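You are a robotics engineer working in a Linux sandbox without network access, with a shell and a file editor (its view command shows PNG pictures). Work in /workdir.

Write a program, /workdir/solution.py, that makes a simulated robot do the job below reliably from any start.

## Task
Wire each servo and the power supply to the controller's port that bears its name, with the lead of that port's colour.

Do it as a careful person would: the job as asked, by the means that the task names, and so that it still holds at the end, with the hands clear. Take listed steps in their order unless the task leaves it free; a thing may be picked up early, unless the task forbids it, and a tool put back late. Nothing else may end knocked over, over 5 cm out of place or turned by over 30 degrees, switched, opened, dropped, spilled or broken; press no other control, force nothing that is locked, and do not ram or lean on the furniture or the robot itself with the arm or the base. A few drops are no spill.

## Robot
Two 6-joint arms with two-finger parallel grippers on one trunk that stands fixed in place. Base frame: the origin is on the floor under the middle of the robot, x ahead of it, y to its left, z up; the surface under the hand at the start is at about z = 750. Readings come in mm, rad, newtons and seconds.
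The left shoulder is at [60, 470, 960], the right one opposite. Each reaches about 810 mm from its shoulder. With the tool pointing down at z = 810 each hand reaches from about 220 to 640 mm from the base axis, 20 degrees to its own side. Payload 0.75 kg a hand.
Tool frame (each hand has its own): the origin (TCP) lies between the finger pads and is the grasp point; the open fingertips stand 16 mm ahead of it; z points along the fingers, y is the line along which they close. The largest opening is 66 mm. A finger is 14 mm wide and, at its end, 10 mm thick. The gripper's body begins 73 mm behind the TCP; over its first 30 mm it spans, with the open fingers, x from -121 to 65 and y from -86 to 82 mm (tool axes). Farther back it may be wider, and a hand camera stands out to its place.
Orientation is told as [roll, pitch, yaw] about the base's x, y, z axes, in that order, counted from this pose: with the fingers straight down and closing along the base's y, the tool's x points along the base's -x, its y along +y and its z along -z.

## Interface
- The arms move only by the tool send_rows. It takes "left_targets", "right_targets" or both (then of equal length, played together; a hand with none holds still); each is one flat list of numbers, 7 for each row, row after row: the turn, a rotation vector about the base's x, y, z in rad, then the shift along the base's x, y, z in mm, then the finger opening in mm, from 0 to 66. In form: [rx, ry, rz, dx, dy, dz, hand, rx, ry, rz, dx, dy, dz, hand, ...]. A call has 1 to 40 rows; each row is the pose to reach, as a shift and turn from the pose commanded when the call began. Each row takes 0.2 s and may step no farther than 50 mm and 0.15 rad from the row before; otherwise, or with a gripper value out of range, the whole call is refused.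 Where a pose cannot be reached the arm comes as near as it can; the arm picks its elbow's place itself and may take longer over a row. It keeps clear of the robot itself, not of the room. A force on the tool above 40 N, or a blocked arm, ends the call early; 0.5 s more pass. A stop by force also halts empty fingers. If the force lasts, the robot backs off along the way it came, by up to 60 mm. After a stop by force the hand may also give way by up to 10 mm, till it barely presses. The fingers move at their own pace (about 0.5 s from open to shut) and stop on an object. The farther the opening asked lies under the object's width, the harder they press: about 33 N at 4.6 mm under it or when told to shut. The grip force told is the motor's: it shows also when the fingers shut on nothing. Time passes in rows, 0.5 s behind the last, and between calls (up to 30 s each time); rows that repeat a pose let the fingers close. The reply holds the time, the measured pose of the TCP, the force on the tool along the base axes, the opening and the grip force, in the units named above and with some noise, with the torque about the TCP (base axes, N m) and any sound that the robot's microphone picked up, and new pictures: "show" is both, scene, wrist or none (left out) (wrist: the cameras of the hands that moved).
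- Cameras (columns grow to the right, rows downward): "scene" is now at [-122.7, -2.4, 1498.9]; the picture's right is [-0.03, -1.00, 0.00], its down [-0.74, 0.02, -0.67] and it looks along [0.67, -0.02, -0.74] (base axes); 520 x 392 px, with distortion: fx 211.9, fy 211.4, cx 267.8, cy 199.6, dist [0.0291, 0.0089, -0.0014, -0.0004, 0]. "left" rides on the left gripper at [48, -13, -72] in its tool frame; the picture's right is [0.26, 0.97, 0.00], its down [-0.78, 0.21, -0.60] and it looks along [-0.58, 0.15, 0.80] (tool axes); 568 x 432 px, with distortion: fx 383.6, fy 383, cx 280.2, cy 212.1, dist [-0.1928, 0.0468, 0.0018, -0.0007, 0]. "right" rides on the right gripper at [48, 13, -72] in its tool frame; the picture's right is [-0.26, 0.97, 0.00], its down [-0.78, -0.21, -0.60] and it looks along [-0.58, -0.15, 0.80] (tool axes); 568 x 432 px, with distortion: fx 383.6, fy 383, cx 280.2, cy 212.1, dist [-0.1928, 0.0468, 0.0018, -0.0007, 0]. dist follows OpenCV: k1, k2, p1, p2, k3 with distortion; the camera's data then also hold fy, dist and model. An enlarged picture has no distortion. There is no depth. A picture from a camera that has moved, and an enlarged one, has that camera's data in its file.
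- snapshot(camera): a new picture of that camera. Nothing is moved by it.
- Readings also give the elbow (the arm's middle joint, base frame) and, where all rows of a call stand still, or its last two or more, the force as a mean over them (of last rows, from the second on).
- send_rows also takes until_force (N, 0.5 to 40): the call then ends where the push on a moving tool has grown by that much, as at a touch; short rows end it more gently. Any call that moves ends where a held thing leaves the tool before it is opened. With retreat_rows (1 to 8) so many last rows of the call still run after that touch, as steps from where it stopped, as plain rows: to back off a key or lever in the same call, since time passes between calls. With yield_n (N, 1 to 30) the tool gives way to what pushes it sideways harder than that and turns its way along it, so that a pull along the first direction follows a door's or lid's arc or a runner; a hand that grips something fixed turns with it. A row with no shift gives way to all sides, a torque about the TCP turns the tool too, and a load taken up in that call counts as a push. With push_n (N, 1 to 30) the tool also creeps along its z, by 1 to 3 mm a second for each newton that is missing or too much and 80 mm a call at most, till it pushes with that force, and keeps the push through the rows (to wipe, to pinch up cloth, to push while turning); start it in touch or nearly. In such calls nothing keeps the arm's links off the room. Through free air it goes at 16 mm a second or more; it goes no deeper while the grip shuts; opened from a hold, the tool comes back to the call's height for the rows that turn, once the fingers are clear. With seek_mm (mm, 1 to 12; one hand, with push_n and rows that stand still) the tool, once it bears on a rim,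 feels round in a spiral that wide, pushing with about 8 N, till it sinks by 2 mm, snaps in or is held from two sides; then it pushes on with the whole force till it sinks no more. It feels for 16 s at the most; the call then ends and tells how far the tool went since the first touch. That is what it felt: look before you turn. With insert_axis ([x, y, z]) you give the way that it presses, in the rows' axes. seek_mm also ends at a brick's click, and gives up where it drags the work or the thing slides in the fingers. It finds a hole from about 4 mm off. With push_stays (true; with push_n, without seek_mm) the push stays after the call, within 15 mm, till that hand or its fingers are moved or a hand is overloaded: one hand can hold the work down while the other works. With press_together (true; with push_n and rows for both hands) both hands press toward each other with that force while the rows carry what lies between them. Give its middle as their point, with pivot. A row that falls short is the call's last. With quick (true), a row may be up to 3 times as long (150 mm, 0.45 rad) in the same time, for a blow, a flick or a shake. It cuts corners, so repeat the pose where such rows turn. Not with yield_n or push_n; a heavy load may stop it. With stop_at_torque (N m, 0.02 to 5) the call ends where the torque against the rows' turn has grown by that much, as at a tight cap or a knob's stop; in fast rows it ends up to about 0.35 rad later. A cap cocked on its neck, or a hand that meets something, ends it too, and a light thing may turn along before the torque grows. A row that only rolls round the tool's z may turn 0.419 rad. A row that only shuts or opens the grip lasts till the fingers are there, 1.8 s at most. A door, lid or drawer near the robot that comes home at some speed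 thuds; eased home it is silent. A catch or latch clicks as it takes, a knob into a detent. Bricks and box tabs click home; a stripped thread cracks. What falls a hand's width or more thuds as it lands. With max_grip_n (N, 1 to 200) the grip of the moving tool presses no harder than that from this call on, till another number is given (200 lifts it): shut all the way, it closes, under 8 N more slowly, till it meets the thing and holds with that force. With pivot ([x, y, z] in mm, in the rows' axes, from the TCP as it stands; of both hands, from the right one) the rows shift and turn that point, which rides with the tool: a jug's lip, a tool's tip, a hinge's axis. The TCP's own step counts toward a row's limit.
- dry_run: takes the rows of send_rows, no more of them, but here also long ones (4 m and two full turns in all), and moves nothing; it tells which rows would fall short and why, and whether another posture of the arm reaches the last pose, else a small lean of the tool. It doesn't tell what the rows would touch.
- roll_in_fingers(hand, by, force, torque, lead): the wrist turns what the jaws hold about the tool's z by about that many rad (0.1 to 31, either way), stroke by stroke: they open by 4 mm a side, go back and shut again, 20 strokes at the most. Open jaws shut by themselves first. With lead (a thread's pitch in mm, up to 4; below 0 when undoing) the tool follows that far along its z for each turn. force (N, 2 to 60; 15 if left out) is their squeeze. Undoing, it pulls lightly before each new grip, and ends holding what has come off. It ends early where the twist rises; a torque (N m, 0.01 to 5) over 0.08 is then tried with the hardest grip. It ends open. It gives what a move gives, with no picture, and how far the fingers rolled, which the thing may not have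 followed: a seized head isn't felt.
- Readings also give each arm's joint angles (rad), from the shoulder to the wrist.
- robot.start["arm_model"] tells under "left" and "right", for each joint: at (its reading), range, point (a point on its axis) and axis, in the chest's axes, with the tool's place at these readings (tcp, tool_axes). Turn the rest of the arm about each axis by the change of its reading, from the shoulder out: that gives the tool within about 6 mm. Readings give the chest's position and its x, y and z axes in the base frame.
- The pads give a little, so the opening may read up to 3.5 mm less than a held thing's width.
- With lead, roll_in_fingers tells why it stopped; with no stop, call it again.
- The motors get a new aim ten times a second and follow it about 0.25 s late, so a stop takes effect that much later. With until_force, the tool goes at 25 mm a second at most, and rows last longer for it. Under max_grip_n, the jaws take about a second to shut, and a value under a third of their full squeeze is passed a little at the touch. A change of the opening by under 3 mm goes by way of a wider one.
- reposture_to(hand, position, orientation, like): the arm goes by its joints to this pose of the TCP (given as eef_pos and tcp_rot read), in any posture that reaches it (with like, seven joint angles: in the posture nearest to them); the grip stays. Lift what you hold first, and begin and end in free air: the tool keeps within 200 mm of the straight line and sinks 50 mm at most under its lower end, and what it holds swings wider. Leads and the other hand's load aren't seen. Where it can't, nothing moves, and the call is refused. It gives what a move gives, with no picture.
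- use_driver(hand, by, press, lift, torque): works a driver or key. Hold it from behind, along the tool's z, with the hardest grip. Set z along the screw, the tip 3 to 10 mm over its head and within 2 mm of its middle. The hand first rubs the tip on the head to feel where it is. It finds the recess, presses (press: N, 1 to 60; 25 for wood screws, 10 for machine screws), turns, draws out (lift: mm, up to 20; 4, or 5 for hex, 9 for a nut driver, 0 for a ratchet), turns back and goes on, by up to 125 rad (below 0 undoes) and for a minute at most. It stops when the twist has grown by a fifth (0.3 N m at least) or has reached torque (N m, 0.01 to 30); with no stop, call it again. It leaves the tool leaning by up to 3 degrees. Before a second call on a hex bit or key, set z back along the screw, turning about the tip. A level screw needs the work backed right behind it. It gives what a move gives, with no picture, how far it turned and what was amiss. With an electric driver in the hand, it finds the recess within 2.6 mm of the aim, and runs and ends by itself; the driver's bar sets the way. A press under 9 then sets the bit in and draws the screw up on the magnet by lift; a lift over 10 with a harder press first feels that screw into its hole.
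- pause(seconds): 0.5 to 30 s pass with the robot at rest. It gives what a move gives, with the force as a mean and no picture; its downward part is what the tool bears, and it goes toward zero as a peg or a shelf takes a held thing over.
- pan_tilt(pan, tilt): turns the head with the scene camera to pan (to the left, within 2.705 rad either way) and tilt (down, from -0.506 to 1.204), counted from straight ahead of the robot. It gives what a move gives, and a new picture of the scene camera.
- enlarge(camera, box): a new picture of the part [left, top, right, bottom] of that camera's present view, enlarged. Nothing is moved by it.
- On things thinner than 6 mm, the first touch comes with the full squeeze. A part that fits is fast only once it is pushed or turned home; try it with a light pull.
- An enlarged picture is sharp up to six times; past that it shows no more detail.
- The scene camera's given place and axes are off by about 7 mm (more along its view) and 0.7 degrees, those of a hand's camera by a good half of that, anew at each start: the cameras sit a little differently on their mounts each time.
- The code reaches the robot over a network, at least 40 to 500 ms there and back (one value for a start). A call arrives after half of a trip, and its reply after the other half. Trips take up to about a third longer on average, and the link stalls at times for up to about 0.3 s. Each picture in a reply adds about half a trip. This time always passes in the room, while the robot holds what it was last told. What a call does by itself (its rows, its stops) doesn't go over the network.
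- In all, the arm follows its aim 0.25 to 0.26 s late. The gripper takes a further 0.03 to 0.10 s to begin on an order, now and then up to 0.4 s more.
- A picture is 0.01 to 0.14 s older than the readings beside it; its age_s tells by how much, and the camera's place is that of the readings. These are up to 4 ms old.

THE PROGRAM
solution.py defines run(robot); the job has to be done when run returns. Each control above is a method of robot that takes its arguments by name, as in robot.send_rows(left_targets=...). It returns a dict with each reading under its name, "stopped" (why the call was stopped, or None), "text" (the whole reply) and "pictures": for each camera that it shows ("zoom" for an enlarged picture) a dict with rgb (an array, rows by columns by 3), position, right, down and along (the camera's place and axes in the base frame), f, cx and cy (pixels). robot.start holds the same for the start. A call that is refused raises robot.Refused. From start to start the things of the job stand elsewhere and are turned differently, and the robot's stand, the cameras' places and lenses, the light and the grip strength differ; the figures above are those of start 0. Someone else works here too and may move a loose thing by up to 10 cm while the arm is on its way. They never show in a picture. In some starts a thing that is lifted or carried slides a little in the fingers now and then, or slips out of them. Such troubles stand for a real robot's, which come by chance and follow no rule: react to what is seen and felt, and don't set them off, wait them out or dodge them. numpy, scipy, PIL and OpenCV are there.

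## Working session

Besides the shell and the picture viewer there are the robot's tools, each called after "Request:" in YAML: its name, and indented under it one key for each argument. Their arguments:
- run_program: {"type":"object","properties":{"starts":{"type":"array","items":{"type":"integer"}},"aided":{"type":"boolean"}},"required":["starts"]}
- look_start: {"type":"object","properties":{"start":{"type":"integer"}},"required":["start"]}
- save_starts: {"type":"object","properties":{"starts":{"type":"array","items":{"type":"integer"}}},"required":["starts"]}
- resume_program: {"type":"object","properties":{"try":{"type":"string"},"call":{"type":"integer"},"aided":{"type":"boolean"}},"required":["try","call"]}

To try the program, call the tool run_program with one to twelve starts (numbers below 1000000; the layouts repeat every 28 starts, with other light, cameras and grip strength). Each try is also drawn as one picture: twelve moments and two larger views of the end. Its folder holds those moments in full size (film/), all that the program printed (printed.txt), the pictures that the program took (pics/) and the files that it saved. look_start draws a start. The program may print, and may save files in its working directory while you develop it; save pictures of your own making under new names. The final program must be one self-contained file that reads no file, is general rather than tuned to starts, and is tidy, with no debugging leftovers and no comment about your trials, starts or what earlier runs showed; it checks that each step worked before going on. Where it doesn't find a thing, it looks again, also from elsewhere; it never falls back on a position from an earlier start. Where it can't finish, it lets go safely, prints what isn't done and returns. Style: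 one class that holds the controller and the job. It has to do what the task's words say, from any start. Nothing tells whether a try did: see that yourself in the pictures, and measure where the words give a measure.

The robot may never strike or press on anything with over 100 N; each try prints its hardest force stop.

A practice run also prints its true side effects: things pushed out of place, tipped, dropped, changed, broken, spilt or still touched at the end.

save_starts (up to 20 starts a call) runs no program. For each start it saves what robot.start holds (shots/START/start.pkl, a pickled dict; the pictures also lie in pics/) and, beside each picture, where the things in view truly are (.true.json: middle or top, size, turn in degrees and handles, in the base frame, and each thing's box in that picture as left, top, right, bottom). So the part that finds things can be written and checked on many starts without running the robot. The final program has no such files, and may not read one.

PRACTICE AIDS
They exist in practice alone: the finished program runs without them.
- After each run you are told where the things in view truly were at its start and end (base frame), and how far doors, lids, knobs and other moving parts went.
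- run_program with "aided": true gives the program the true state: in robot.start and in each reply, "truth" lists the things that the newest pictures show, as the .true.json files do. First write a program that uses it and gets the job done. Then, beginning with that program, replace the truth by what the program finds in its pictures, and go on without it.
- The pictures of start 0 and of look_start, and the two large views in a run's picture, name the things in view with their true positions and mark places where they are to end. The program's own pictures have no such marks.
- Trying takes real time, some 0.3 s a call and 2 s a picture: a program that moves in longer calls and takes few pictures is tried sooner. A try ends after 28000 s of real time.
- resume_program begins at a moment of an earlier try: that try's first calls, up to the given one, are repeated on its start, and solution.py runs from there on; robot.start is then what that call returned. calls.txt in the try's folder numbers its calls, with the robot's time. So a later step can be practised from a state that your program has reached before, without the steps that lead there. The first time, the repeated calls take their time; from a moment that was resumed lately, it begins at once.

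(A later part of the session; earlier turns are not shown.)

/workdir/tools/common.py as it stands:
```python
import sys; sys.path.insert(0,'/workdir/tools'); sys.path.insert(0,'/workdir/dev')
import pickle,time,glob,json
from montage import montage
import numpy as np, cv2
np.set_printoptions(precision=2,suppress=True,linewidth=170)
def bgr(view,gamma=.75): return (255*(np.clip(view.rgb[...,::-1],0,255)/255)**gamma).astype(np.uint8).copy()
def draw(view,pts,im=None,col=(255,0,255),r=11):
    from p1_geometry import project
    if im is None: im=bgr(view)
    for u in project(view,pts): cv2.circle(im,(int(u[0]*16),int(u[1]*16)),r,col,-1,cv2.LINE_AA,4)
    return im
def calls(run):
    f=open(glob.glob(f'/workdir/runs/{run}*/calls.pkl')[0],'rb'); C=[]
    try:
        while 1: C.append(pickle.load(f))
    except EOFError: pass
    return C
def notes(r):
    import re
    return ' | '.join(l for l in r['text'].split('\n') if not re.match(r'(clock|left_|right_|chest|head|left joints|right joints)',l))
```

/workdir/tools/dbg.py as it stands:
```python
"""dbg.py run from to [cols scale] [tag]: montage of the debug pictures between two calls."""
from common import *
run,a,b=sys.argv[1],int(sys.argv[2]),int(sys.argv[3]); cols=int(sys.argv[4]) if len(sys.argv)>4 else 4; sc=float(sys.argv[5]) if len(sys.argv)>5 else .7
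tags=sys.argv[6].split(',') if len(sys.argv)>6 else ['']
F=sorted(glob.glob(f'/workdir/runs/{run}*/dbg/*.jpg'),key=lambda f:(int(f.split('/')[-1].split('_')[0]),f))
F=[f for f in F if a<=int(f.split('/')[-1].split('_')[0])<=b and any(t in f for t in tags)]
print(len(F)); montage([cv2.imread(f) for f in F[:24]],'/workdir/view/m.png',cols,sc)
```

Request:
run_program:
  starts: [143,288,581,877,1248,1613,1982,2325,2698,3064,3430,3803]

```text
start 143: the program ran to its end; ended at 1045 s after 550 calls; force stops 0; side effects: none; picture: runs/017_start143/film.png
truly, at the start (base frame, mm): green lead middle [456.0, -17.0, 753.0]; green plug middle [447.0, 217.0, 756.0], turned 2.0 degrees; green plug middle [464.0, -251.0, 756.0], turned -178.0 degrees; red lead middle [475.0, 72.0, 753.0]; red plug middle [466.0, 307.0, 756.0], turned 2.0 degrees; red plug middle [481.0, -162.0, 756.0], turned -180.0 degrees; yellow lead middle [498.0, -71.0, 753.0]; yellow plug middle [494.0, 163.0, 756.0], turned 0.0 degrees; yellow plug middle [497.0, -306.0, 756.0], turned 178.0 degrees; blue lead middle [408.0, -134.0, 753.0]; blue plug middle [360.0, 95.0, 756.0], turned 12.0 degrees; blue plug middle [456.0, -364.0, 756.0], turned -168.0 degrees; small canvas panel middle [733.0, -288.0, 755.0], turned -92.0 degrees; fat round brush middle [720.0, -65.0, 754.0], turned -1.0 degrees
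truly, at the end (base frame, mm): green lead middle [399.0, -97.0, 769.0]; green plug middle [508.0, 23.0, 795.0], turned -90.0 degrees; green plug middle [508.0, -215.0, 796.0], turned -90.0 degrees; red lead middle [408.0, 93.0, 771.0]; red plug middle [509.0, 235.0, 796.0], turned -90.0 degrees; red plug middle [509.0, -19.0, 796.0], turned -89.0 degrees; yellow lead middle [426.0, -154.0, 779.0]; yellow plug middle [508.0, -61.0, 796.0], turned -91.0 degrees; yellow plug middle [508.0, -320.0, 796.0], turned -91.0 degrees; blue lead middle [397.0, 8.0, 771.0]; blue plug middle [508.0, 125.0, 796.0], turned -90.0 degrees; blue plug middle [508.0, -103.0, 796.0], turned -90.0 degrees
truly, parts that move: top drawer cabinet drawer slides from 0 (shut) to 455 (open) mm: 0 at the start, 0 to 0 on the way, 0 at the end
All leads are plugged in.
steps 10 failed 0 short: [-0.1, 0.3, -0.1, 0.8, -0.1, 0.1, 0.2, 0.3]

start 288: the program ran to its end; ended at 942 s after 524 calls; force stops 1, the hardest at 40 N; side effects: none; picture: runs/017_start288/film.png
truly, at the start (base frame, mm): green lead middle [449.0, -91.0, 753.0]; green plug middle [450.0, 144.0, 756.0], turned 1.0 degrees; green plug middle [455.0, -324.0, 756.0], turned -171.0 degrees; red lead middle [470.0, -5.0, 753.0]; red plug middle [477.0, 230.0, 756.0], turned -2.0 degrees; red plug middle [466.0, -240.0, 756.0], turned 180.0 degrees; yellow lead middle [371.0, 67.0, 754.0]; yellow plug middle [371.0, 301.0, 756.0], turned 0.0 degrees; yellow plug middle [385.0, -167.0, 756.0], turned -177.0 degrees; blue lead middle [388.0, -7.0, 757.0]; blue plug middle [502.0, 189.0, 762.0], turned -51.0 degrees; blue plug middle [355.0, -233.0, 756.0], turned -173.0 degrees
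truly, at the end (base frame, mm): green lead middle [400.0, -99.0, 769.0]; green plug middle [508.0, 23.0, 796.0], turned -90.0 degrees; green plug middle [508.0, -215.0, 796.0], turned -90.0 degrees; red lead middle [403.0, 100.0, 771.0]; red plug middle [509.0, 235.0, 796.0], turned -90.0 degrees; red plug middle [509.0, -19.0, 796.0], turned -90.0 degrees; yellow lead middle [404.0, -199.0, 771.0]; yellow plug middle [508.0, -61.0, 796.0], turned -90.0 degrees; yellow plug middle [508.0, -320.0, 796.0], turned -90.0 degrees; blue lead middle [397.0, 14.0, 772.0]; blue plug middle [508.0, 125.0, 796.0], turned -90.0 degrees; blue plug middle [508.0, -103.0, 796.0], turned -90.0 degrees
truly, parts that move: top drawer cabinet drawer slides from 0 (shut) to 455 (open) mm: 0 at the start, 0 to 0 on the way, 0 at the end
the fingers did not shut squarely on the blue plug; looking again
All leads are plugged in.
steps 11 failed 1 short: [-0.3, -0.2, -0.2, -0.3, -0.1, -0.1, -0.4, -0.0]

start 581: the program ran to its end; ended at 1483 s after 780 calls; force stops 0; side effects: rig blue lead a on the floor; rig blue lead b on the floor; picture: runs/017_start581/film.png
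truly, at the start (base frame, mm): green lead middle [423.0, -116.0, 753.0]; green plug middle [448.0, 117.0, 756.0], turned -6.0 degrees; green plug middle [398.0, -350.0, 756.0], turned 174.0 degrees; red lead middle [492.0, -35.0, 754.0]; red plug middle [495.0, 199.0, 756.0], turned 3.0 degrees; red plug middle [482.0, -268.0, 756.0], turned 179.0 degrees; yellow lead middle [479.0, 51.0, 754.0]; yellow plug middle [473.0, 283.0, 756.0], turned 1.0 degrees; yellow plug middle [543.0, -165.0, 765.0], turned -144.0 degrees; blue lead middle [383.0, -9.0, 753.0]; blue plug middle [380.0, 224.0, 756.0], turned 3.0 degrees; blue plug middle [338.0, -236.0, 756.0], turned 156.0 degrees
truly, at the end (base frame, mm): green lead middle [405.0, -115.0, 769.0]; green plug middle [508.0, 23.0, 796.0], turned -90.0 degrees; green plug middle [508.0, -215.0, 796.0], turned -90.0 degrees; red lead middle [426.0, 67.0, 771.0]; red plug middle [508.0, 234.0, 795.0], turned -87.0 degrees; red plug middle [508.0, -20.0, 796.0], turned -87.0 degrees; yellow lead middle [420.0, -165.0, 773.0]; yellow plug middle [508.0, -61.0, 796.0], turned -90.0 degrees; yellow plug middle [508.0, -320.0, 796.0], turned -90.0 degrees
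truly, parts that move: top drawer cabinet drawer slides from 0 (shut) to 455 (open) mm: 0 at the start, 0 to 0 on the way, 0 at the end
the yellow plug sits badly in the fingers; looking again
the fingers did not shut squarely on the blue plug; looking again
Not done: the blue lead at its port, the blue lead at its device
steps 17 failed 2 short: [None, -0.1, 0.3, -0.0, -0.2, None, 0.9, 0.2]

start 877: the program crashed; ended at 112 s after 71 calls; force stops 0; side effects: none; picture: runs/017_start877/film.png
truly, at the start (base frame, mm): green lead middle [460.0, 75.0, 753.0]; green plug middle [423.0, 307.0, 756.0], turned 9.0 degrees; green plug middle [492.0, -156.0, 756.0], turned -180.0 degrees; red lead middle [482.0, 168.0, 753.0]; red plug middle [492.0, 402.0, 756.0], turned -3.0 degrees; red plug middle [466.0, -66.0, 757.0], turned 169.0 degrees; yellow lead middle [406.0, 253.0, 753.0]; yellow plug middle [408.0, 488.0, 756.0], turned -1.0 degrees; yellow plug middle [409.0, 19.0, 756.0], turned -180.0 degrees; blue lead middle [381.0, 26.0, 753.0]; blue plug middle [359.0, 259.0, 756.0], turned 5.0 degrees; blue plug middle [403.0, -208.0, 756.0], turned -175.0 degrees
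truly, at the end (base frame, mm): green lead middle [460.0, 75.0, 753.0]; green plug middle [423.0, 307.0, 756.0], turned 9.0 degrees; green plug middle [492.0, -156.0, 756.0], turned -180.0 degrees; red lead middle [482.0, 168.0, 753.0]; red plug middle [492.0, 402.0, 756.0], turned -3.0 degrees; red plug middle [466.0, -66.0, 757.0], turned 169.0 degrees; yellow lead middle [406.0, 253.0, 753.0]; yellow plug middle [408.0, 488.0, 756.0], turned -1.0 degrees; yellow plug middle [409.0, 19.0, 756.0], turned -180.0 degrees; blue lead middle [381.0, 26.0, 753.0]; blue plug middle [359.0, 259.0, 756.0], turned 5.0 degrees; blue plug middle [403.0, -208.0, 756.0], turned -175.0 degrees
truly, parts that move: top drawer cabinet drawer slides from 0 (shut) to 455 (open) mm: 0 at the start, 0 to 0 on the way, 0 at the end
the right hand's camera could not be calibrated
Not done: the blue lead at its port, the yellow lead at its port, the red lead at its port, the green lead at its port, the yellow lead at its device, the green lead at its device, the red lead at its device, the blue lead at its device
Traceback (most recent call last):
  File "solution.py", line 1469, in run
    Wiring(robot).run()
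    ~~~~~~~~~~~~~~~~~^^
  File "solution.py", line 1464, in run
    print("steps", len(self.tried), "failed", sum(s.failed for s in self.tried), "short:", [s.short and round(float(s.short), 1) for s in self.sockets])  # dev
                                                                                            ^^^^^^^
AttributeError: 'types.SimpleNamespace' object has no attribute 'short'. Did you mean: 'port'?

start 1248: the program ran to its end; ended at 841 s after 477 calls; force stops 0; side effects: none; picture: runs/017_start1248/film.png
truly, at the start (base frame, mm): green lead middle [359.0, 19.0, 753.0]; green plug middle [355.0, 254.0, 756.0], turned 1.0 degrees; green plug middle [363.0, -215.0, 756.0], turned -179.0 degrees; red lead middle [391.0, 203.0, 753.0]; red plug middle [390.0, 438.0, 756.0], turned 0.0 degrees; red plug middle [393.0, -31.0, 756.0], turned -180.0 degrees; yellow lead middle [279.0, 221.0, 753.0]; yellow plug middle [260.0, 455.0, 756.0], turned 5.0 degrees; yellow plug middle [298.0, -13.0, 756.0], turned -175.0 degrees; blue lead middle [260.0, 81.0, 753.0]; blue plug middle [239.0, 314.0, 756.0], turned 5.0 degrees; blue plug middle [280.0, -153.0, 756.0], turned -175.0 degrees; fat round brush middle [620.0, 85.0, 754.0], turned -1.0 degrees; small canvas panel middle [633.0, -138.0, 755.0], turned -92.0 degrees; liner brush middle [615.0, 150.0, 753.0], turned 3.0 degrees; small canvas panel middle [635.0, -135.0, 752.0], turned -88.0 degrees
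truly, at the end (base frame, mm): green lead middle [299.0, 54.0, 771.0]; green plug middle [408.0, 173.0, 796.0], turned -90.0 degrees; green plug middle [408.0, -65.0, 796.0], turned -90.0 degrees; red lead middle [308.0, 247.0, 769.0]; red plug middle [409.0, 385.0, 796.0], turned -90.0 degrees; red plug middle [409.0, 131.0, 796.0], turned -89.0 degrees; yellow lead middle [328.0, -5.0, 774.0]; yellow plug middle [408.0, 89.0, 796.0], turned -91.0 degrees; yellow plug middle [408.0, -169.0, 796.0], turned -91.0 degrees; blue lead middle [298.0, 158.0, 771.0]; blue plug middle [408.0, 275.0, 796.0], turned -90.0 degrees; blue plug middle [408.0, 47.0, 796.0], turned -90.0 degrees
All leads are plugged in.
steps 10 failed 0 short: [-0.1, -0.1, -0.2, -0.1, -0.0, 0.1, -0.1, 0.0]

start 1613: the program ran to its end; ended at 762 s after 414 calls; force stops 0; side effects: none; picture: runs/017_start1613/film.png
truly, at the start (base frame, mm): green lead middle [380.0, -80.0, 754.0]; green plug middle [348.0, 151.0, 757.0], turned 15.0 degrees; green plug middle [390.0, -314.0, 756.0], turned -178.0 degrees; red lead middle [431.0, -50.0, 753.0]; red plug middle [436.0, 185.0, 756.0], turned -1.0 degrees; red plug middle [426.0, -284.0, 756.0], turned 179.0 degrees; yellow lead middle [384.0, 99.0, 753.0]; yellow plug middle [444.0, 324.0, 756.0], turned -12.0 degrees; yellow plug middle [363.0, -128.0, 756.0], turned -171.0 degrees; blue lead middle [321.0, -147.0, 753.0]; blue plug middle [301.0, 87.0, 756.0], turned 5.0 degrees; blue plug middle [344.0, -381.0, 756.0], turned -175.0 degrees; liner brush middle [665.0, 0.0, 753.0], turned 3.0 degrees; flat brush middle [670.0, 65.0, 754.0], turned -2.0 degrees; fat round brush middle [670.0, -65.0, 754.0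], turned -1.0 degrees
truly, at the end (base frame, mm): green lead middle [350.0, -96.0, 770.0]; green plug middle [458.0, 23.0, 796.0], turned -90.0 degrees; green plug middle [458.0, -215.0, 796.0], turned -90.0 degrees; red lead middle [359.0, 92.0, 770.0]; red plug middle [459.0, 235.0, 796.0], turned -90.0 degrees; red plug middle [459.0, -19.0, 796.0], turned -90.0 degrees; yellow lead middle [373.0, -158.0, 778.0]; yellow plug middle [458.0, -61.0, 796.0], turned -90.0 degrees; yellow plug middle [458.0, -320.0, 796.0], turned -90.0 degrees; blue lead middle [347.0, 10.0, 772.0]; blue plug middle [458.0, 125.0, 796.0], turned -90.0 degrees; blue plug middle [458.0, -103.0, 796.0], turned -90.0 degrees
truly, parts that move: top drawer cabinet drawer slides from 0 (shut) to 455 (open) mm: 0 at the start, 0 to 0 on the way, 0 at the end
All leads are plugged in.
steps 8 failed 0 short: [-0.6, -0.3, -0.3, -0.3, -0.3, -0.4, -0.2, 0.1]

start 1982: the program ran to its end; ended at 2472 s after 1494 calls; force stops 0; side effects: none; picture: runs/017_start1982/film.png
truly, at the start (base frame, mm): green lead middle [365.0, 41.0, 753.0]; green plug middle [346.0, 274.0, 756.0], turned 5.0 degrees; green plug middle [391.0, -192.0, 756.0], turned -173.0 degrees; red lead middle [379.0, 104.0, 753.0]; red plug middle [383.0, 339.0, 756.0], turned -2.0 degrees; red plug middle [347.0, -127.0, 757.0], turned 160.0 degrees; yellow lead middle [303.0, 204.0, 753.0]; yellow plug middle [307.0, 439.0, 756.0], turned -1.0 degrees; yellow plug middle [299.0, -30.0, 756.0], turned 179.0 degrees; blue lead middle [268.0, 101.0, 753.0]; blue plug middle [269.0, 335.0, 756.0], turned 0.0 degrees; blue plug middle [267.0, -134.0, 756.0], turned 180.0 degrees
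truly, at the end (base frame, mm): green lead middle [342.0, 41.0, 773.0]; green plug middle [360.0, 168.0, 765.0], turned 135.0 degrees; green plug middle [408.0, -114.0, 796.0], turned -93.0 degrees; red lead middle [373.0, 180.0, 769.0]; red plug middle [409.0, 335.0, 796.0], turned 91.0 degrees; red plug middle [409.0, 81.0, 796.0], turned 100.0 degrees; yellow lead middle [361.0, -39.0, 778.0]; yellow plug middle [408.0, 38.0, 795.0], turned -89.0 degrees; yellow plug middle [408.0, -218.0, 796.0], turned -97.0 degrees; blue lead middle [354.0, 84.0, 777.0]; blue plug middle [365.0, -19.0, 765.0], turned -38.0 degrees; blue plug middle [389.0, -27.0, 759.0], turned -163.0 degrees
the blue plug cannot be reached; looking again
the hand did not get where it was sent; looking again
the red plug sits badly in the fingers; looking again
the fingers did not shut squarely on the green plug; looking again
the green plug is not where it was; looking again
the green plug is not where it was; looking again
the green plug is not where it was; looking again
the red plug sits badly in the fingers; looking again
the red plug sits badly in the fingers; looking again
the red plug is not where it was; looking again
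the red plug is not where it was; looking again
the fingers did not shut on the green cable alone; looking again
the green plug is not where it was; looking again
Not done: the blue lead at its port, the green lead at its port, the blue lead at its device
steps 36 failed 13 short: [None, 0.7, -0.3, None, 0.7, None, 0.1, 0.3]

start 2325: the program ran to its end; ended at 2749 s after 2681 calls; force stops 1, the hardest at 40 N; side effects: none; picture: runs/017_start2325/film.png
truly, at the start (base frame, mm): green lead middle [431.0, 21.0, 754.0]; green plug middle [427.0, 251.0, 756.0], turned 14.0 degrees; green plug middle [430.0, -211.0, 756.0], turned -174.0 degrees; red lead middle [474.0, 151.0, 753.0]; red plug middle [474.0, 386.0, 756.0], turned 0.0 degrees; red plug middle [475.0, -84.0, 756.0], turned -180.0 degrees; yellow lead middle [404.0, 134.0, 753.0]; yellow plug middle [399.0, 368.0, 756.0], turned 1.0 degrees; yellow plug middle [407.0, -100.0, 756.0], turned -179.0 degrees; blue lead middle [433.0, 24.0, 753.0]; blue plug middle [351.0, 241.0, 756.0], turned 21.0 degrees; blue plug middle [485.0, -203.0, 756.0], turned -166.0 degrees
truly, at the end (base frame, mm): green lead middle [360.0, 103.0, 719.0]; green plug middle [508.0, 121.0, 796.0], turned -84.0 degrees; red lead middle [419.0, 173.0, 770.0]; red plug middle [509.0, 335.0, 796.0], turned -90.0 degrees; red plug middle [507.0, 81.0, 796.0], turned -91.0 degrees; yellow lead middle [421.0, -65.0, 771.0]; yellow plug middle [508.0, 41.0, 796.0], turned -97.0 degrees; yellow plug middle [508.0, -220.0, 796.0], turned -91.0 degrees; blue lead middle [399.0, 100.0, 771.0]; blue plug middle [508.0, 225.0, 796.0], turned -90.0 degrees; blue plug middle [507.0, -4.0, 795.0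], turned -87.0 degrees
truly, parts that move: top drawer cabinet drawer slides from 0 (shut) to 455 (open) mm: 0 at the start, 0 to 0 on the way, 0 at the end
the fingers did not shut on the yellow cable alone; looking again
the fingers did not shut on the green cable alone; looking again
the hand did not get where it was sent; looking again
the blue plug cannot be reached; looking again
the hand did not get where it was sent; looking again
Not done: the green lead at its device
steps 36 failed 5 short: [1.6, 0.7, 1.5, 0.8, 0.1, None, -0.3, 0.4]

start 2698: the program ran to its end; ended at 1106 s after 500 calls; force stops 0; side effects: none; picture: runs/017_start2698/film.png
truly, at the start (base frame, mm): green lead middle [441.0, -33.0, 754.0]; green plug middle [435.0, 185.0, 756.0], turned 25.0 degrees; green plug middle [418.0, -255.0, 756.0], turned -166.0 degrees; red lead middle [475.0, 29.0, 753.0]; red plug middle [480.0, 264.0, 756.0], turned -1.0 degrees; red plug middle [469.0, -206.0, 756.0], turned 179.0 degrees; yellow lead middle [434.0, -48.0, 754.0]; yellow plug middle [400.0, 184.0, 756.0], turned 7.0 degrees; yellow plug middle [463.0, -280.0, 756.0], turned -175.0 degrees; blue lead middle [341.0, 9.0, 753.0]; blue plug middle [341.0, 244.0, 756.0], turned 0.0 degrees; blue plug middle [340.0, -225.0, 756.0], turned 180.0 degrees
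truly, at the end (base frame, mm): green lead middle [400.0, -44.0, 771.0]; green plug middle [508.0, 73.0, 796.0], turned -90.0 degrees; green plug middle [508.0, -165.0, 796.0], turned -90.0 degrees; red lead middle [435.0, 131.0, 768.0]; red plug middle [509.0, 285.0, 796.0], turned -89.0 degrees; red plug middle [509.0, 31.0, 796.0], turned 88.0 degrees; yellow lead middle [417.0, -121.0, 767.0]; yellow plug middle [508.0, -10.0, 796.0], turned -91.0 degrees; yellow plug middle [508.0, -270.0, 796.0], turned -90.0 degrees; blue lead middle [437.0, 83.0, 788.0]; blue plug middle [508.0, 175.0, 796.0], turned -92.0 degrees; blue plug middle [508.0, -53.0, 796.0], turned -90.0 degrees
truly, parts that move: top drawer cabinet drawer slides from 0 (shut) to 455 (open) mm: 0 at the start, 0 to 0 on the way, 0 at the end
All leads are plugged in.
steps 9 failed 0 short: [0.0, 0.0, -0.2, 0.1, -0.1, 0.1, -0.0, 0.2]

start 3064: the program ran to its end; ended at 913 s after 444 calls; force stops 0; side effects: none; picture: runs/017_start3064/film.png
truly, at the start (base frame, mm): green lead middle [443.0, -170.0, 753.0]; green plug middle [447.0, 65.0, 756.0], turned 1.0 degrees; green plug middle [438.0, -404.0, 756.0], turned 179.0 degrees; red lead middle [482.0, 9.0, 753.0]; red plug middle [477.0, 244.0, 756.0], turned 1.0 degrees; red plug middle [487.0, -225.0, 756.0], turned -179.0 degrees; yellow lead middle [438.0, -61.0, 754.0]; yellow plug middle [422.0, 171.0, 756.0], turned -7.0 degrees; yellow plug middle [473.0, -291.0, 756.0], turned -180.0 degrees; blue lead middle [356.0, -125.0, 753.0]; blue plug middle [356.0, 109.0, 756.0], turned 0.0 degrees; blue plug middle [357.0, -360.0, 756.0], turned -180.0 degrees
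truly, at the end (base frame, mm): green lead middle [399.0, -147.0, 771.0]; green plug middle [508.0, -27.0, 796.0], turned -90.0 degrees; green plug middle [508.0, -265.0, 796.0], turned -90.0 degrees; red lead middle [405.0, 47.0, 771.0]; red plug middle [509.0, 185.0, 796.0], turned -90.0 degrees; red plug middle [508.0, -69.0, 796.0], turned -90.0 degrees; yellow lead middle [431.0, -200.0, 780.0]; yellow plug middle [508.0, -110.0, 796.0], turned -91.0 degrees; yellow plug middle [508.0, -369.0, 796.0], turned -92.0 degrees; blue lead middle [397.0, -39.0, 772.0]; blue plug middle [508.0, 75.0, 796.0], turned -90.0 degrees; blue plug middle [508.0, -153.0, 796.0], turned -90.0 degrees
truly, parts that move: top drawer cabinet drawer slides from 0 (shut) to 455 (open) mm: 0 at the start, 0 to 0 on the way, 0 at the end
All leads are plugged in.
steps 9 failed 0 short: [-0.4, 0.2, -0.1, -0.0, 0.1, -0.0, -0.2, -0.2]

start 3430: the program ran to its end; ended at 2243 s after 1215 calls; force stops 2, the hardest at 40 N; side effects: none; picture: runs/017_start3430/film.png
truly, at the start (base frame, mm): green lead middle [361.0, 9.0, 753.0]; green plug middle [344.0, 242.0, 756.0], turned 5.0 degrees; green plug middle [368.0, -225.0, 756.0], turned -179.0 degrees; red lead middle [369.0, 170.0, 754.0]; red plug middle [362.0, 402.0, 756.0], turned 11.0 degrees; red plug middle [331.0, -61.0, 757.0], turned 164.0 degrees; yellow lead middle [341.0, 86.0, 753.0]; yellow plug middle [341.0, 320.0, 756.0], turned -8.0 degrees; yellow plug middle [357.0, -148.0, 756.0], turned -178.0 degrees; blue lead middle [297.0, 161.0, 753.0]; blue plug middle [321.0, 395.0, 756.0], turned -6.0 degrees; blue plug middle [273.0, -72.0, 756.0], turned 174.0 degrees; flat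 brush middle [620.0, 215.0, 754.0], turned -2.0 degrees; liner brush middle [615.0, 150.0, 753.0], turned 3.0 degrees
truly, at the end (base frame, mm): green lead middle [336.0, 82.0, 773.0]; green plug middle [408.0, 172.0, 796.0], turned -86.0 degrees; green plug middle [408.0, -64.0, 795.0], turned -92.0 degrees; red lead middle [309.0, 247.0, 772.0]; red plug middle [409.0, 385.0, 796.0], turned -90.0 degrees; red plug middle [409.0, 131.0, 796.0], turned -18.0 degrees; yellow lead middle [335.0, -17.0, 767.0]; yellow plug middle [408.0, 89.0, 796.0], turned -91.0 degrees; yellow plug middle [408.0, -170.0, 796.0], turned -90.0 degrees; blue lead middle [320.0, 202.0, 777.0]; blue plug middle [408.0, 276.0, 795.0], turned -93.0 degrees; blue plug middle [408.0, 48.0, 796.0], turned -94.0 degrees
the hand did not get where it was sent; looking again
the yellow plug is not where it was; looking again
the yellow plug is not where it was; looking again
the yellow plug is not where it was; looking again
the yellow plug is not where it was; looking again
the yellow plug is not where it was; looking again
the yellow plug has moved; looking again
the yellow plug is not where it was; looking again
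the hand did not get where it was sent; looking again
All leads are plugged in.
steps 32 failed 9 short: [0.4, -0.2, -0.4, 0.3, 0.5, 0.1, 0.1, 0.6]

start 3803: the program ran to its end; ended at 1065 s after 707 calls; force stops 0; side effects: none; picture: runs/017_start3803/film.png
truly, at the start (base frame, mm): green lead middle [449.0, 55.0, 753.0]; green plug middle [402.0, 284.0, 757.0], turned 16.0 degrees; green plug middle [479.0, -177.0, 756.0], turned -173.0 degrees; red lead middle [475.0, 190.0, 753.0]; red plug middle [467.0, 425.0, 756.0], turned 2.0 degrees; red plug middle [483.0, -45.0, 756.0], turned -178.0 degrees; yellow lead middle [358.0, 154.0, 753.0]; yellow plug middle [375.0, 387.0, 756.0], turned -4.0 degrees; yellow plug middle [340.0, -80.0, 756.0], turned 176.0 degrees; blue lead middle [411.0, 132.0, 753.0]; blue plug middle [429.0, 366.0, 756.0], turned -7.0 degrees; blue plug middle [397.0, -102.0, 756.0], turned 177.0 degrees
truly, at the end (base frame, mm): green lead middle [399.0, 54.0, 770.0]; green plug middle [508.0, 172.0, 795.0], turned -88.0 degrees; green plug middle [508.0, -65.0, 796.0], turned -91.0 degrees; red lead middle [411.0, 239.0, 770.0]; red plug middle [509.0, 385.0, 796.0], turned -90.0 degrees; red plug middle [509.0, 131.0, 796.0], turned -90.0 degrees; yellow lead middle [421.0, -8.0, 777.0]; yellow plug middle [508.0, 89.0, 796.0], turned -90.0 degrees; yellow plug middle [508.0, -169.0, 796.0], turned -92.0 degrees; blue lead middle [398.0, 158.0, 772.0]; blue plug middle [509.0, 275.0, 796.0], turned -90.0 degrees; blue plug middle [508.0, 47.0, 797.0], turned -90.0 degrees
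truly, parts that move: top drawer cabinet drawer slides from 0 (shut) to 455 (open) mm: 0 at the start, 0 to 0 on the way, 0 at the end
a plug slipped out of the fingers; looking again
All leads are plugged in.
steps 13 failed 1 short: [-0.1, -0.1, -0.3, 0.6, 0.0, 0.1, 0.1, 0.0]
```

```bash
cd /workdir; python3 tools/sum.py 017_start143 017_start288 017_start581 017_start877 017_start1248 017_start2698 017_start3803| cut -c1-230 | grep -vE '^\[[0-9]+\] conn [LR] [^ ]+ [^ ]+ [01]\.[0-9]( => conn [LR] [^ ]+ [01]\.[0-9])? snap$'
```

```text
== 017_start143 All leads are plugged in. steps 10 failed 0 short: [-0.1, 0.3, -0.1, 0.8, -0.1, 0.1, 0.2, 0.3]
[55] conn R y-27,-267>-280 (23,8,45,0,hi) 5.2 => conn R (28,8,45,0,hi) 5.5 snap
[109] conn R y-34,113>-21 (33,-8,-15,0,hi) 3.1 => conn R (33,0,-30,0) 3.1 snap
[229] conn L g-80,209>63 (33,0,-15,0) 1.0 [265]NOSNAP [284]NOSNAP
[297] rese L g-21,63>63 (33,0,0,1) 0.7
[415] conn R r-77,-87>21 (23,8,15,0) 2.3 snap
[474] conn R b-108,-202>-63 (28,8,30,0) 4.7 snap
[521] rese L g-16,63>63 (33,0,0,-3) 1.9
== 017_start288 All leads are plugged in. steps 11 failed 1 short: [-0.3, -0.2, -0.2, -0.3, -0.1, -0.1, -0.4, -0.0]
 [17]nolearn
[61] conn L g-73,184>63 (23,0,-15,0,hi) 2.7 => drag L (0,0,-25,'pinch') 5.4[-26.3 -75.6   0. ] w=2.5
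[104] conn L b-22,235>165 (23,0,-30,0) 1.9 w=24.1 [118]!! the fingers did not shut squarely on the blue plug
[127] conn L b-24,238>165 (28,0,-30,0) 2.9 snap
[402] conn L g-82,102>63 (28,0,-30,0) 2.3 snap
[450] drag R g-93,-231>-175 (0,0,0,'pinch') 5.2[  5.1 109.9   0. ] [464]<stopped in row 1 (right hand): the force on the tool passed its limit > w=2.4
== 017_start581 Not done: the blue lead at its port, the blue lead at its device steps 17 failed 2 short: [None, -0.1, 0.3, -0.0, -0.2, None, 0.9, 0.2]
[54] conn L g-76,157>63 (23,0,-15,0) 2.1 snap
[201] conn L r-29,239>275 (23,-8,-45,0,hi) 4.9 snap
[344] drag L y-72,81>-280 (15,0,25,'pinch') 34.9[-33.9   8.6   0. ] w=2.6
[375] drag L y-113,76>-280 (0,0,0,'pinch') 16.1[-87.2  67.    0. ] w=3.1 [393]<heard: pop>
[404] conn R y-68,-34>-280 (13,0,30,0,hi) 2.3 => conn R (18,0,30,0,hi) 2.2 [444]<heard: pop> [447]!! the yellow plug sits badly in the fingers lay[ -75. -241.4 8.5] [ 0. 0. -30.8]
[570] drag R b-171,-78>165 (0,0,0,'pinch') 6.4[   3.4 -109.9    0. ] w=3.0 [594]<heard: pop>
[606] conn R y-73,-75>-21 (18,8,15,0) 1.8 => move R (12,-8,0,1) 6.0 lay[-90. -72. 8.5] [ 0. 0. -40.]
[691] conn L b-202,-32>165 (18,0,-15,0) 1.1 => conn L (18,-8,-15,0) 1.5 [704]<heard: thud, thud> w=0.0 [708]!! the fingers did not shut squarely on the blue plug
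[720] rese R r-16,21>21 (33,0,0,1) 1.1
[751] rese L r-16,275>275 (18,0,0,1) 0.0 => rese L (18,0,0,-3) 0.3
== 017_start877                                                                                             ^^^^^^^ AttributeError: 'types.SimpleNamespace' object has no attribute 'short'. Did you mean: 'port'?
 [37]nolearn [49]nolearn [59]nolearn [69]nolearn
== 017_start1248 All leads are plugged in. steps 10 failed 0 short: [-0.1, -0.1, -0.2, -0.1, -0.0, 0.1, -0.1, 0.0]
[229] drag L r-33,275>275 (30,0,-50,'pinch') 6.3[-72.6 -33.5   0. ] w=2.8
[404] drag R g-126,-169>-175 (0,0,0,'pinch') 6.7[-62.4  90.6   0. ] w=3.2
[433] conn R g-112,-179>-175 (18,0,0,-7) 1.4 => conn R (18,8,0,-7) 3.9 snap
== 017_start2698 All leads are plugged in. steps 9 failed 0 short: [0.0, 0.0, -0.2, 0.1, -0.1, 0.1, -0.0, 0.2]
 [34]fingers0.7
[386] move R r-71,-118>21 (0,0,0,1) 3.5 lay[-120. -0.6 8.5] [ 0.3 -0. -70.5]
[432] conn L r-127,-39>21 (33,8,0,-7) 13.2 => conn L (18,8,0,-7,hi) 7.0 w=12.3 snap
== 017_start3803 All leads are plugged in. steps 13 failed 1 short: [-0.1, -0.1, -0.3, 0.6, 0.0, 0.1, 0.1, 0.0]
 [14]fingers0.73 [37]nolearn [44]fingers0.23 [54]nolearn [61]fingers0.72 [64]nolearn
[310] conn L r-56,316>276 (13,-8,0,-3) 1.2 [330]nolearn snap
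[404] move R b-129,-175>-63 (-12,8,0,6) 4.9 => drag L (15,0,0,'pinch') 7.4[-42.1  68.    0. ] w=2.5 [523]<heard: pop>
[531] conn L b-171,-106>-63 (18,0,0,1) 0.8 [555]<stopped in row 8 (left hand): the held thing left the tool;> [555]!! a plug slipped out of the fingers
[608] conn L b-177,-102>-63 (18,0,0,-3) 2.5 => conn L (18,0,0,1,hi) 2.6 snap
[653] rese L g-16,63>63 (18,0,0,1) 0.0 => rese L (18,0,0,-3) 0.4
[680] rese L g-16,63>63 (18,0,0,1) 1.0 => rese L (23,0,0,1) 1.3
```

```bash
cd /workdir/tools && python3 dbg.py 017_start581 40 790 3 0.62 survey
```

```text
18
```

View /workdir/view/m.png

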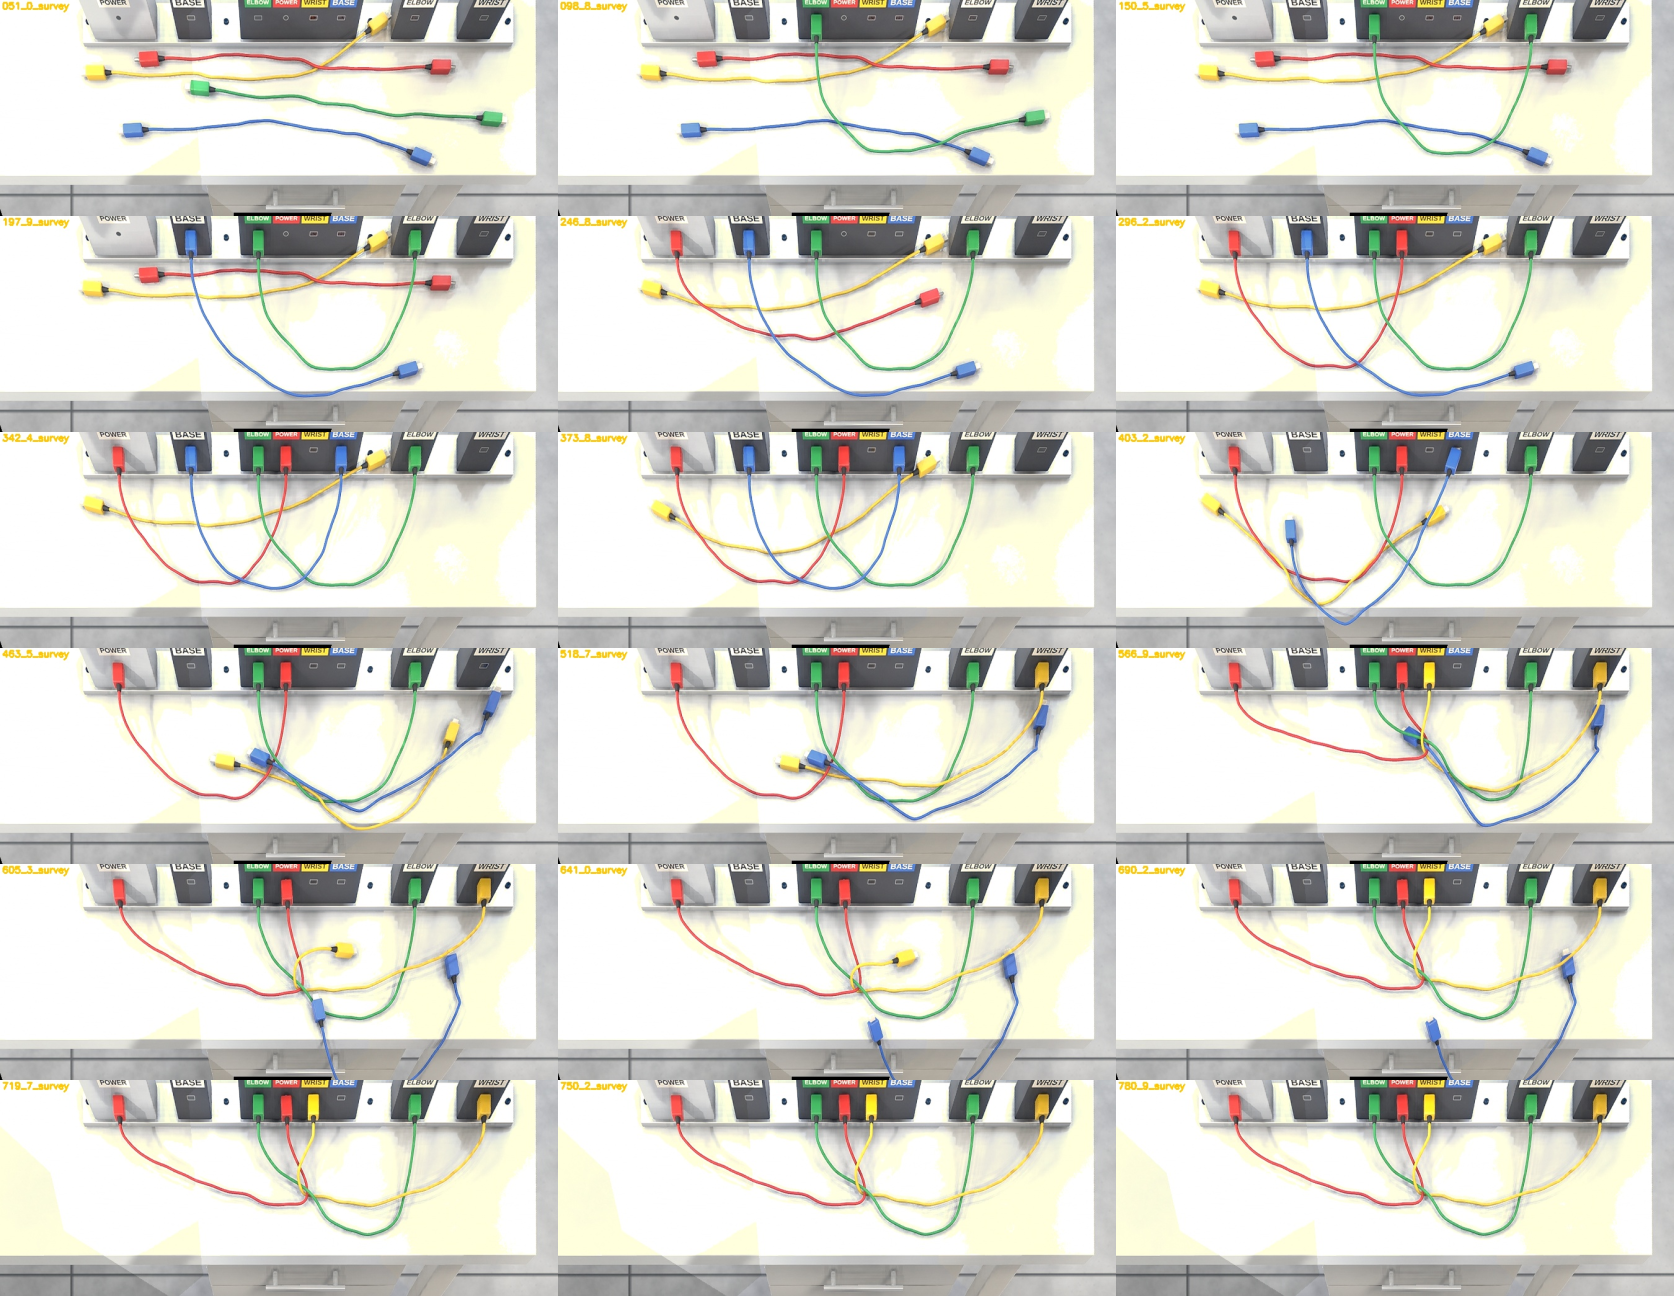

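```bash
cd /workdir && python3 tools/sum.py 017_start1982 | cut -c1-200 | head -20; cd tools; python3 dbg.py 017_start1982 40 780 3 0.62 survey
```

```text
== 017_start1982 Not done: the blue lead at its port, the green lead at its port, the blue lead at its device steps 36 failed 13 short: [None, 0.7, -0.3, None, 0.7, None, 0.1, 0.3]
[52] conn R g-33,-252>-175 (18,8,30,0) 2.1 snap
[97] conn L g-73,179>63 (18,0,-15,0,hi) 1.2 => conn L (18,-8,0,1) 1.2 snap
[143] conn L b-154,276>165 (13,0,15,0) 0.9 snap
[185] conn L r-46,268>275 (18,-8,0,1) 1.8 snap
[232] conn R b-162,-158>-63 (18,-8,0,1) 0.9 snap
[278] conn L r-95,-134>21 (23,0,0,-7,hi) 12.7 => drag L (0,0,0,'pinch') 13.1[35.  42.4  0. ] w=4.4
[327] conn L r-68,-111>21 (13,8,-30,0) 2.3 => conn L (13,0,-30,0) 3.6 snap
[376] drag L y-97,29>-280 (0,0,25,'pinch') 15.5[-17.4  30.4   0. ] w=2.3
[417] drag L y-144,120>-280 (0,0,0,'pinch') 8.8[-39.7  38.    0. ] w=2.8 [438]<heard: pop>
[453] drag L b-26,-29>-63 (30,0,50,'pinch') 9.3[-77.9 -18.    0. ] [457]!! the blue plug cannot be reached
[471] move L y-108,36>-280 (12,0,0,1,hi) 6.2 lay[-75. -78.9 8.5] [ 0. 0. -50.9]
[529] conn R y-74,-77>-280 (13,0,15,0) 0.8 snap
[582] conn L y-127,136>-21 (18,0,0,1) 1.4 snap [624]<heard: pop>
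[630] move L b-75,88>165 (-12,0,0,6) 20.0 => move L (-12,-8,0,6) 27.2 [646]!! the hand did not get where it was sent
[655] move L b-84,84>165 (-12,0,0,6) 19.6 => move L (-12,-8,0,6,hi) 16.7 lay[-120. 107.6 8.5] [ 0. 0. 48.3]
[692] drag R b-91,-83>-63 (0,0,0,'pinch') 13.8[  6.1 -34.5   0. ] w=2.6 [736]<heard: pop, pop, pop> HIDDEN blue
[748] drag R g-96,-121>63 (0,0,0,'pinch') 7.3[-90.1 -63.1   0. ] w=2.6
[801] rese R g-17,-175>-175 (18,0,0,1) 0.0
[829] drag L r-24,64>275 (30,0,-25,'pinch') 6.8[-95.8 -54.    0. ] w=2.4
17
```

View /workdir/view/m.png

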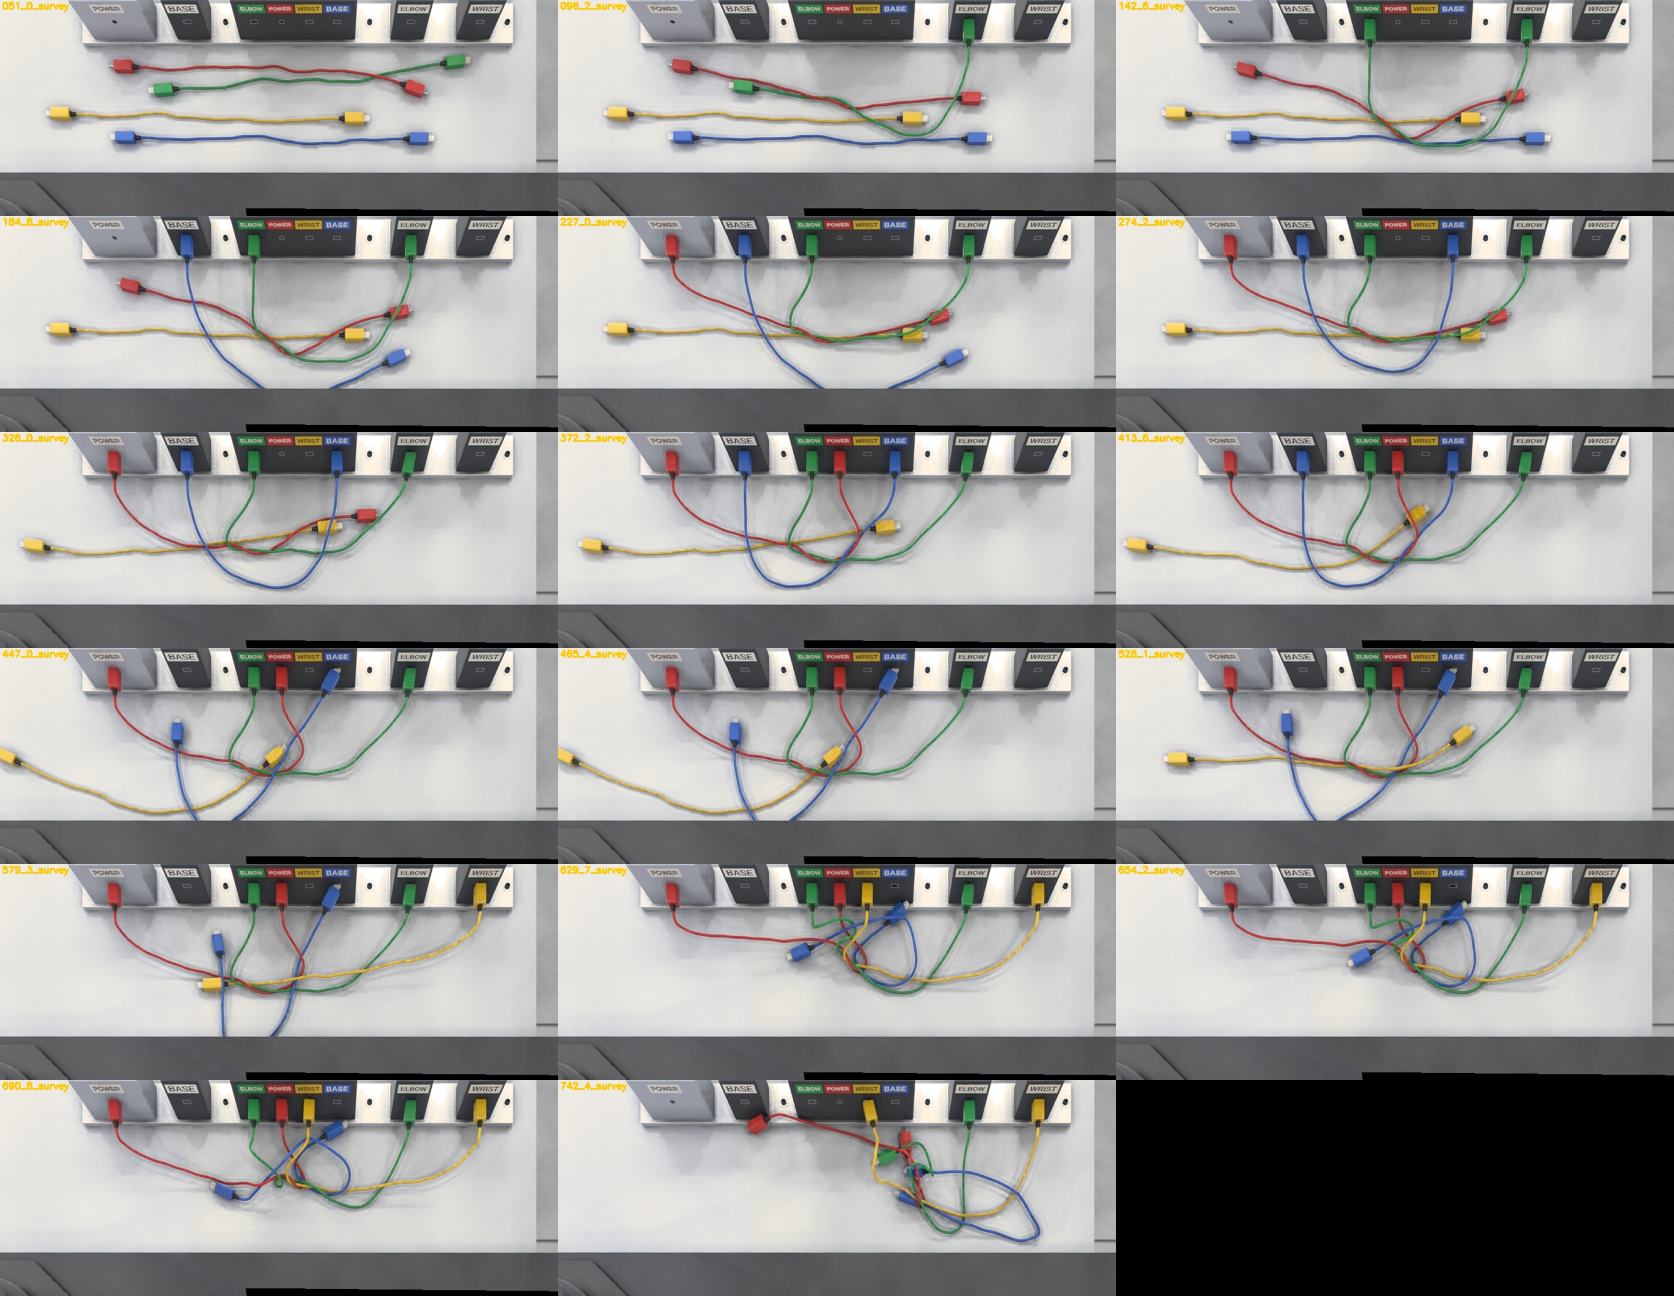

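```bash
cd /workdir && python3 tools/sum.py 017_start2325 | cut -c1-170 | head -14;  python3 tools/sum.py 017_start3430 | cut -c1-170 | head -16; cd tools; python3 dbg.py 017_start2325 40 560 3 0.62 survey; cp ../view/m.png ../view/m1.png;  python3 dbg.py 017_start3430 40 560 3 0.62 survey; python3 -c "
import cv2,numpy as np
cv2.imwrite('/workdir/view/m.png',np.vstack([cv2.imread('/workdir/view/m1.png')[:864],cv2.imread('/workdir/view/m.png')[:864]]))"
```

```text
== 017_start2325 Not done: the green lead at its device steps 36 failed 5 short: [1.6, 0.7, 1.5, 0.8, 0.1, None, -0.3, 0.4]
[52] conn L b-173,182>165 (18,0,-15,0) 0.4 snap
[100] conn L r-49,327>275 (13,-8,0,-3) 1.2 snap
[147] conn L r-58,-88>21 (23,0,30,0) 1.4 snap
[199] conn R b-60,-195>-63 (33,0,15,0) 1.6 snap
[242] conn R y-120,-160>-280 (18,0,0,1) 0.6 snap
[290] conn L y-139,122>-21 (33,0,0,-7) 6.1 => drag L (0,0,0,'pinch') 7.6[ 75.8 -25.7   0. ] w=5.0 [319]!! the fingers did not shut on the yellow cable alone
[333] conn L y-145,118>-21 (28,0,0,-7) 4.5 => conn L (33,0,0,-7,hi) 7.6 snap
[390] drag R g-150,-145>-175 (0,0,0,'pinch') 6.1[-108.6   17.2    0. ] w=2.9 [411]<heard: pop, pop> HIDDEN green
[427] conn L g-72,88>63 (13,0,0,1) 0.8 => conn L (18,0,0,1) 0.6 snap HIDDEN green
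[476] conn R y-82,-267>-280 (18,0,0,1) 0.0 snap HIDDEN green
[527] drag L g-209,0>-175 (0,0,0,'pinch') 8.7[45.1 31.5  0. ] w=2.5 HIDDEN green
[561] drag L g-200,28>-175 (0,0,0,'pinch') 9.8[33.8  9.1  0. ] w=2.7 [587]<left hand out of reach, approached as far as the arm can: row 8 (row 8> HIDDEN green HIDDEN blu
[839] drag R b-173,61>165 (30,0,0,'pinch') 11.3[ -19.1 -108.3    0. ] w=2.5 [1077]<heard: pop> HIDDEN green
== 017_start3430 All leads are plugged in. steps 32 failed 9 short: [0.4, -0.2, -0.4, 0.3, 0.5, 0.1, 0.1, 0.6]
 [14]fingers0.46
[59] conn L g-79,133>63 (18,0,-30,0,hi) 1.9 => conn L (18,0,15,0,hi) 2.3 snap
[119] conn L b-102,286>165 (18,0,0,1) 0.5 snap
[160] conn L b-151,-157>-63 (18,-8,0,1) 0.8 snap
[205] conn R g-53,-300>-176 (18,8,15,0) 1.2 snap HIDDEN red
[260] conn L r-61,290>275 (13,-8,0,-3) 2.0 snap HIDDEN red
[307] conn R y-114,-256>-280 (18,0,15,0) 1.0 snap HIDDEN red
[356] drag L r-200,-46>21 (15,0,-25,'pinch') 6.5[ 6.1 34.5  0. ] => drag L (0,0,-25,'pinch') 6.1[ 6.1 34.5  0. ] w=2.7 HIDDEN red
[391] drag L r-193,-12>21 (0,0,0,'pinch') 7.0[-9.6 54.2  0. ] w=3.0 HIDDEN red
[434] drag L r-193,39>21 (15,0,25,'pinch') 8.7[20.7 77.3  0. ] => drag L (30,0,25,'pinch') 10.0[  0. 110.   0.] w=3.4 HIDDEN red
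[472] drag L r-185,99>21 (0,0,0,'pinch') 8.1[34.9 -3.1 -0. ] [490]!! the hand did not get where it was sent HIDDEN red
[503] drag L r-175,100>21 (0,0,0,'pinch') 9.2[34.9  3.1  0. ] w=2.6 HIDDEN red
[547] move L y-69,101>-21 (-12,0,0,1) 4.4 lay[-75. 7.7 8.5] [0. 0. 5.4] HIDDEN red
[586] conn L y-58,9>-21 (13,8,0,-3) 1.2 [590]!! the yellow plug is not where it was HIDDEN red
[602] conn L y-58,9>-21 (18,8,15,0) 2.2 [607]!! the yellow plug is not where it was HIDDEN red
12
12
```

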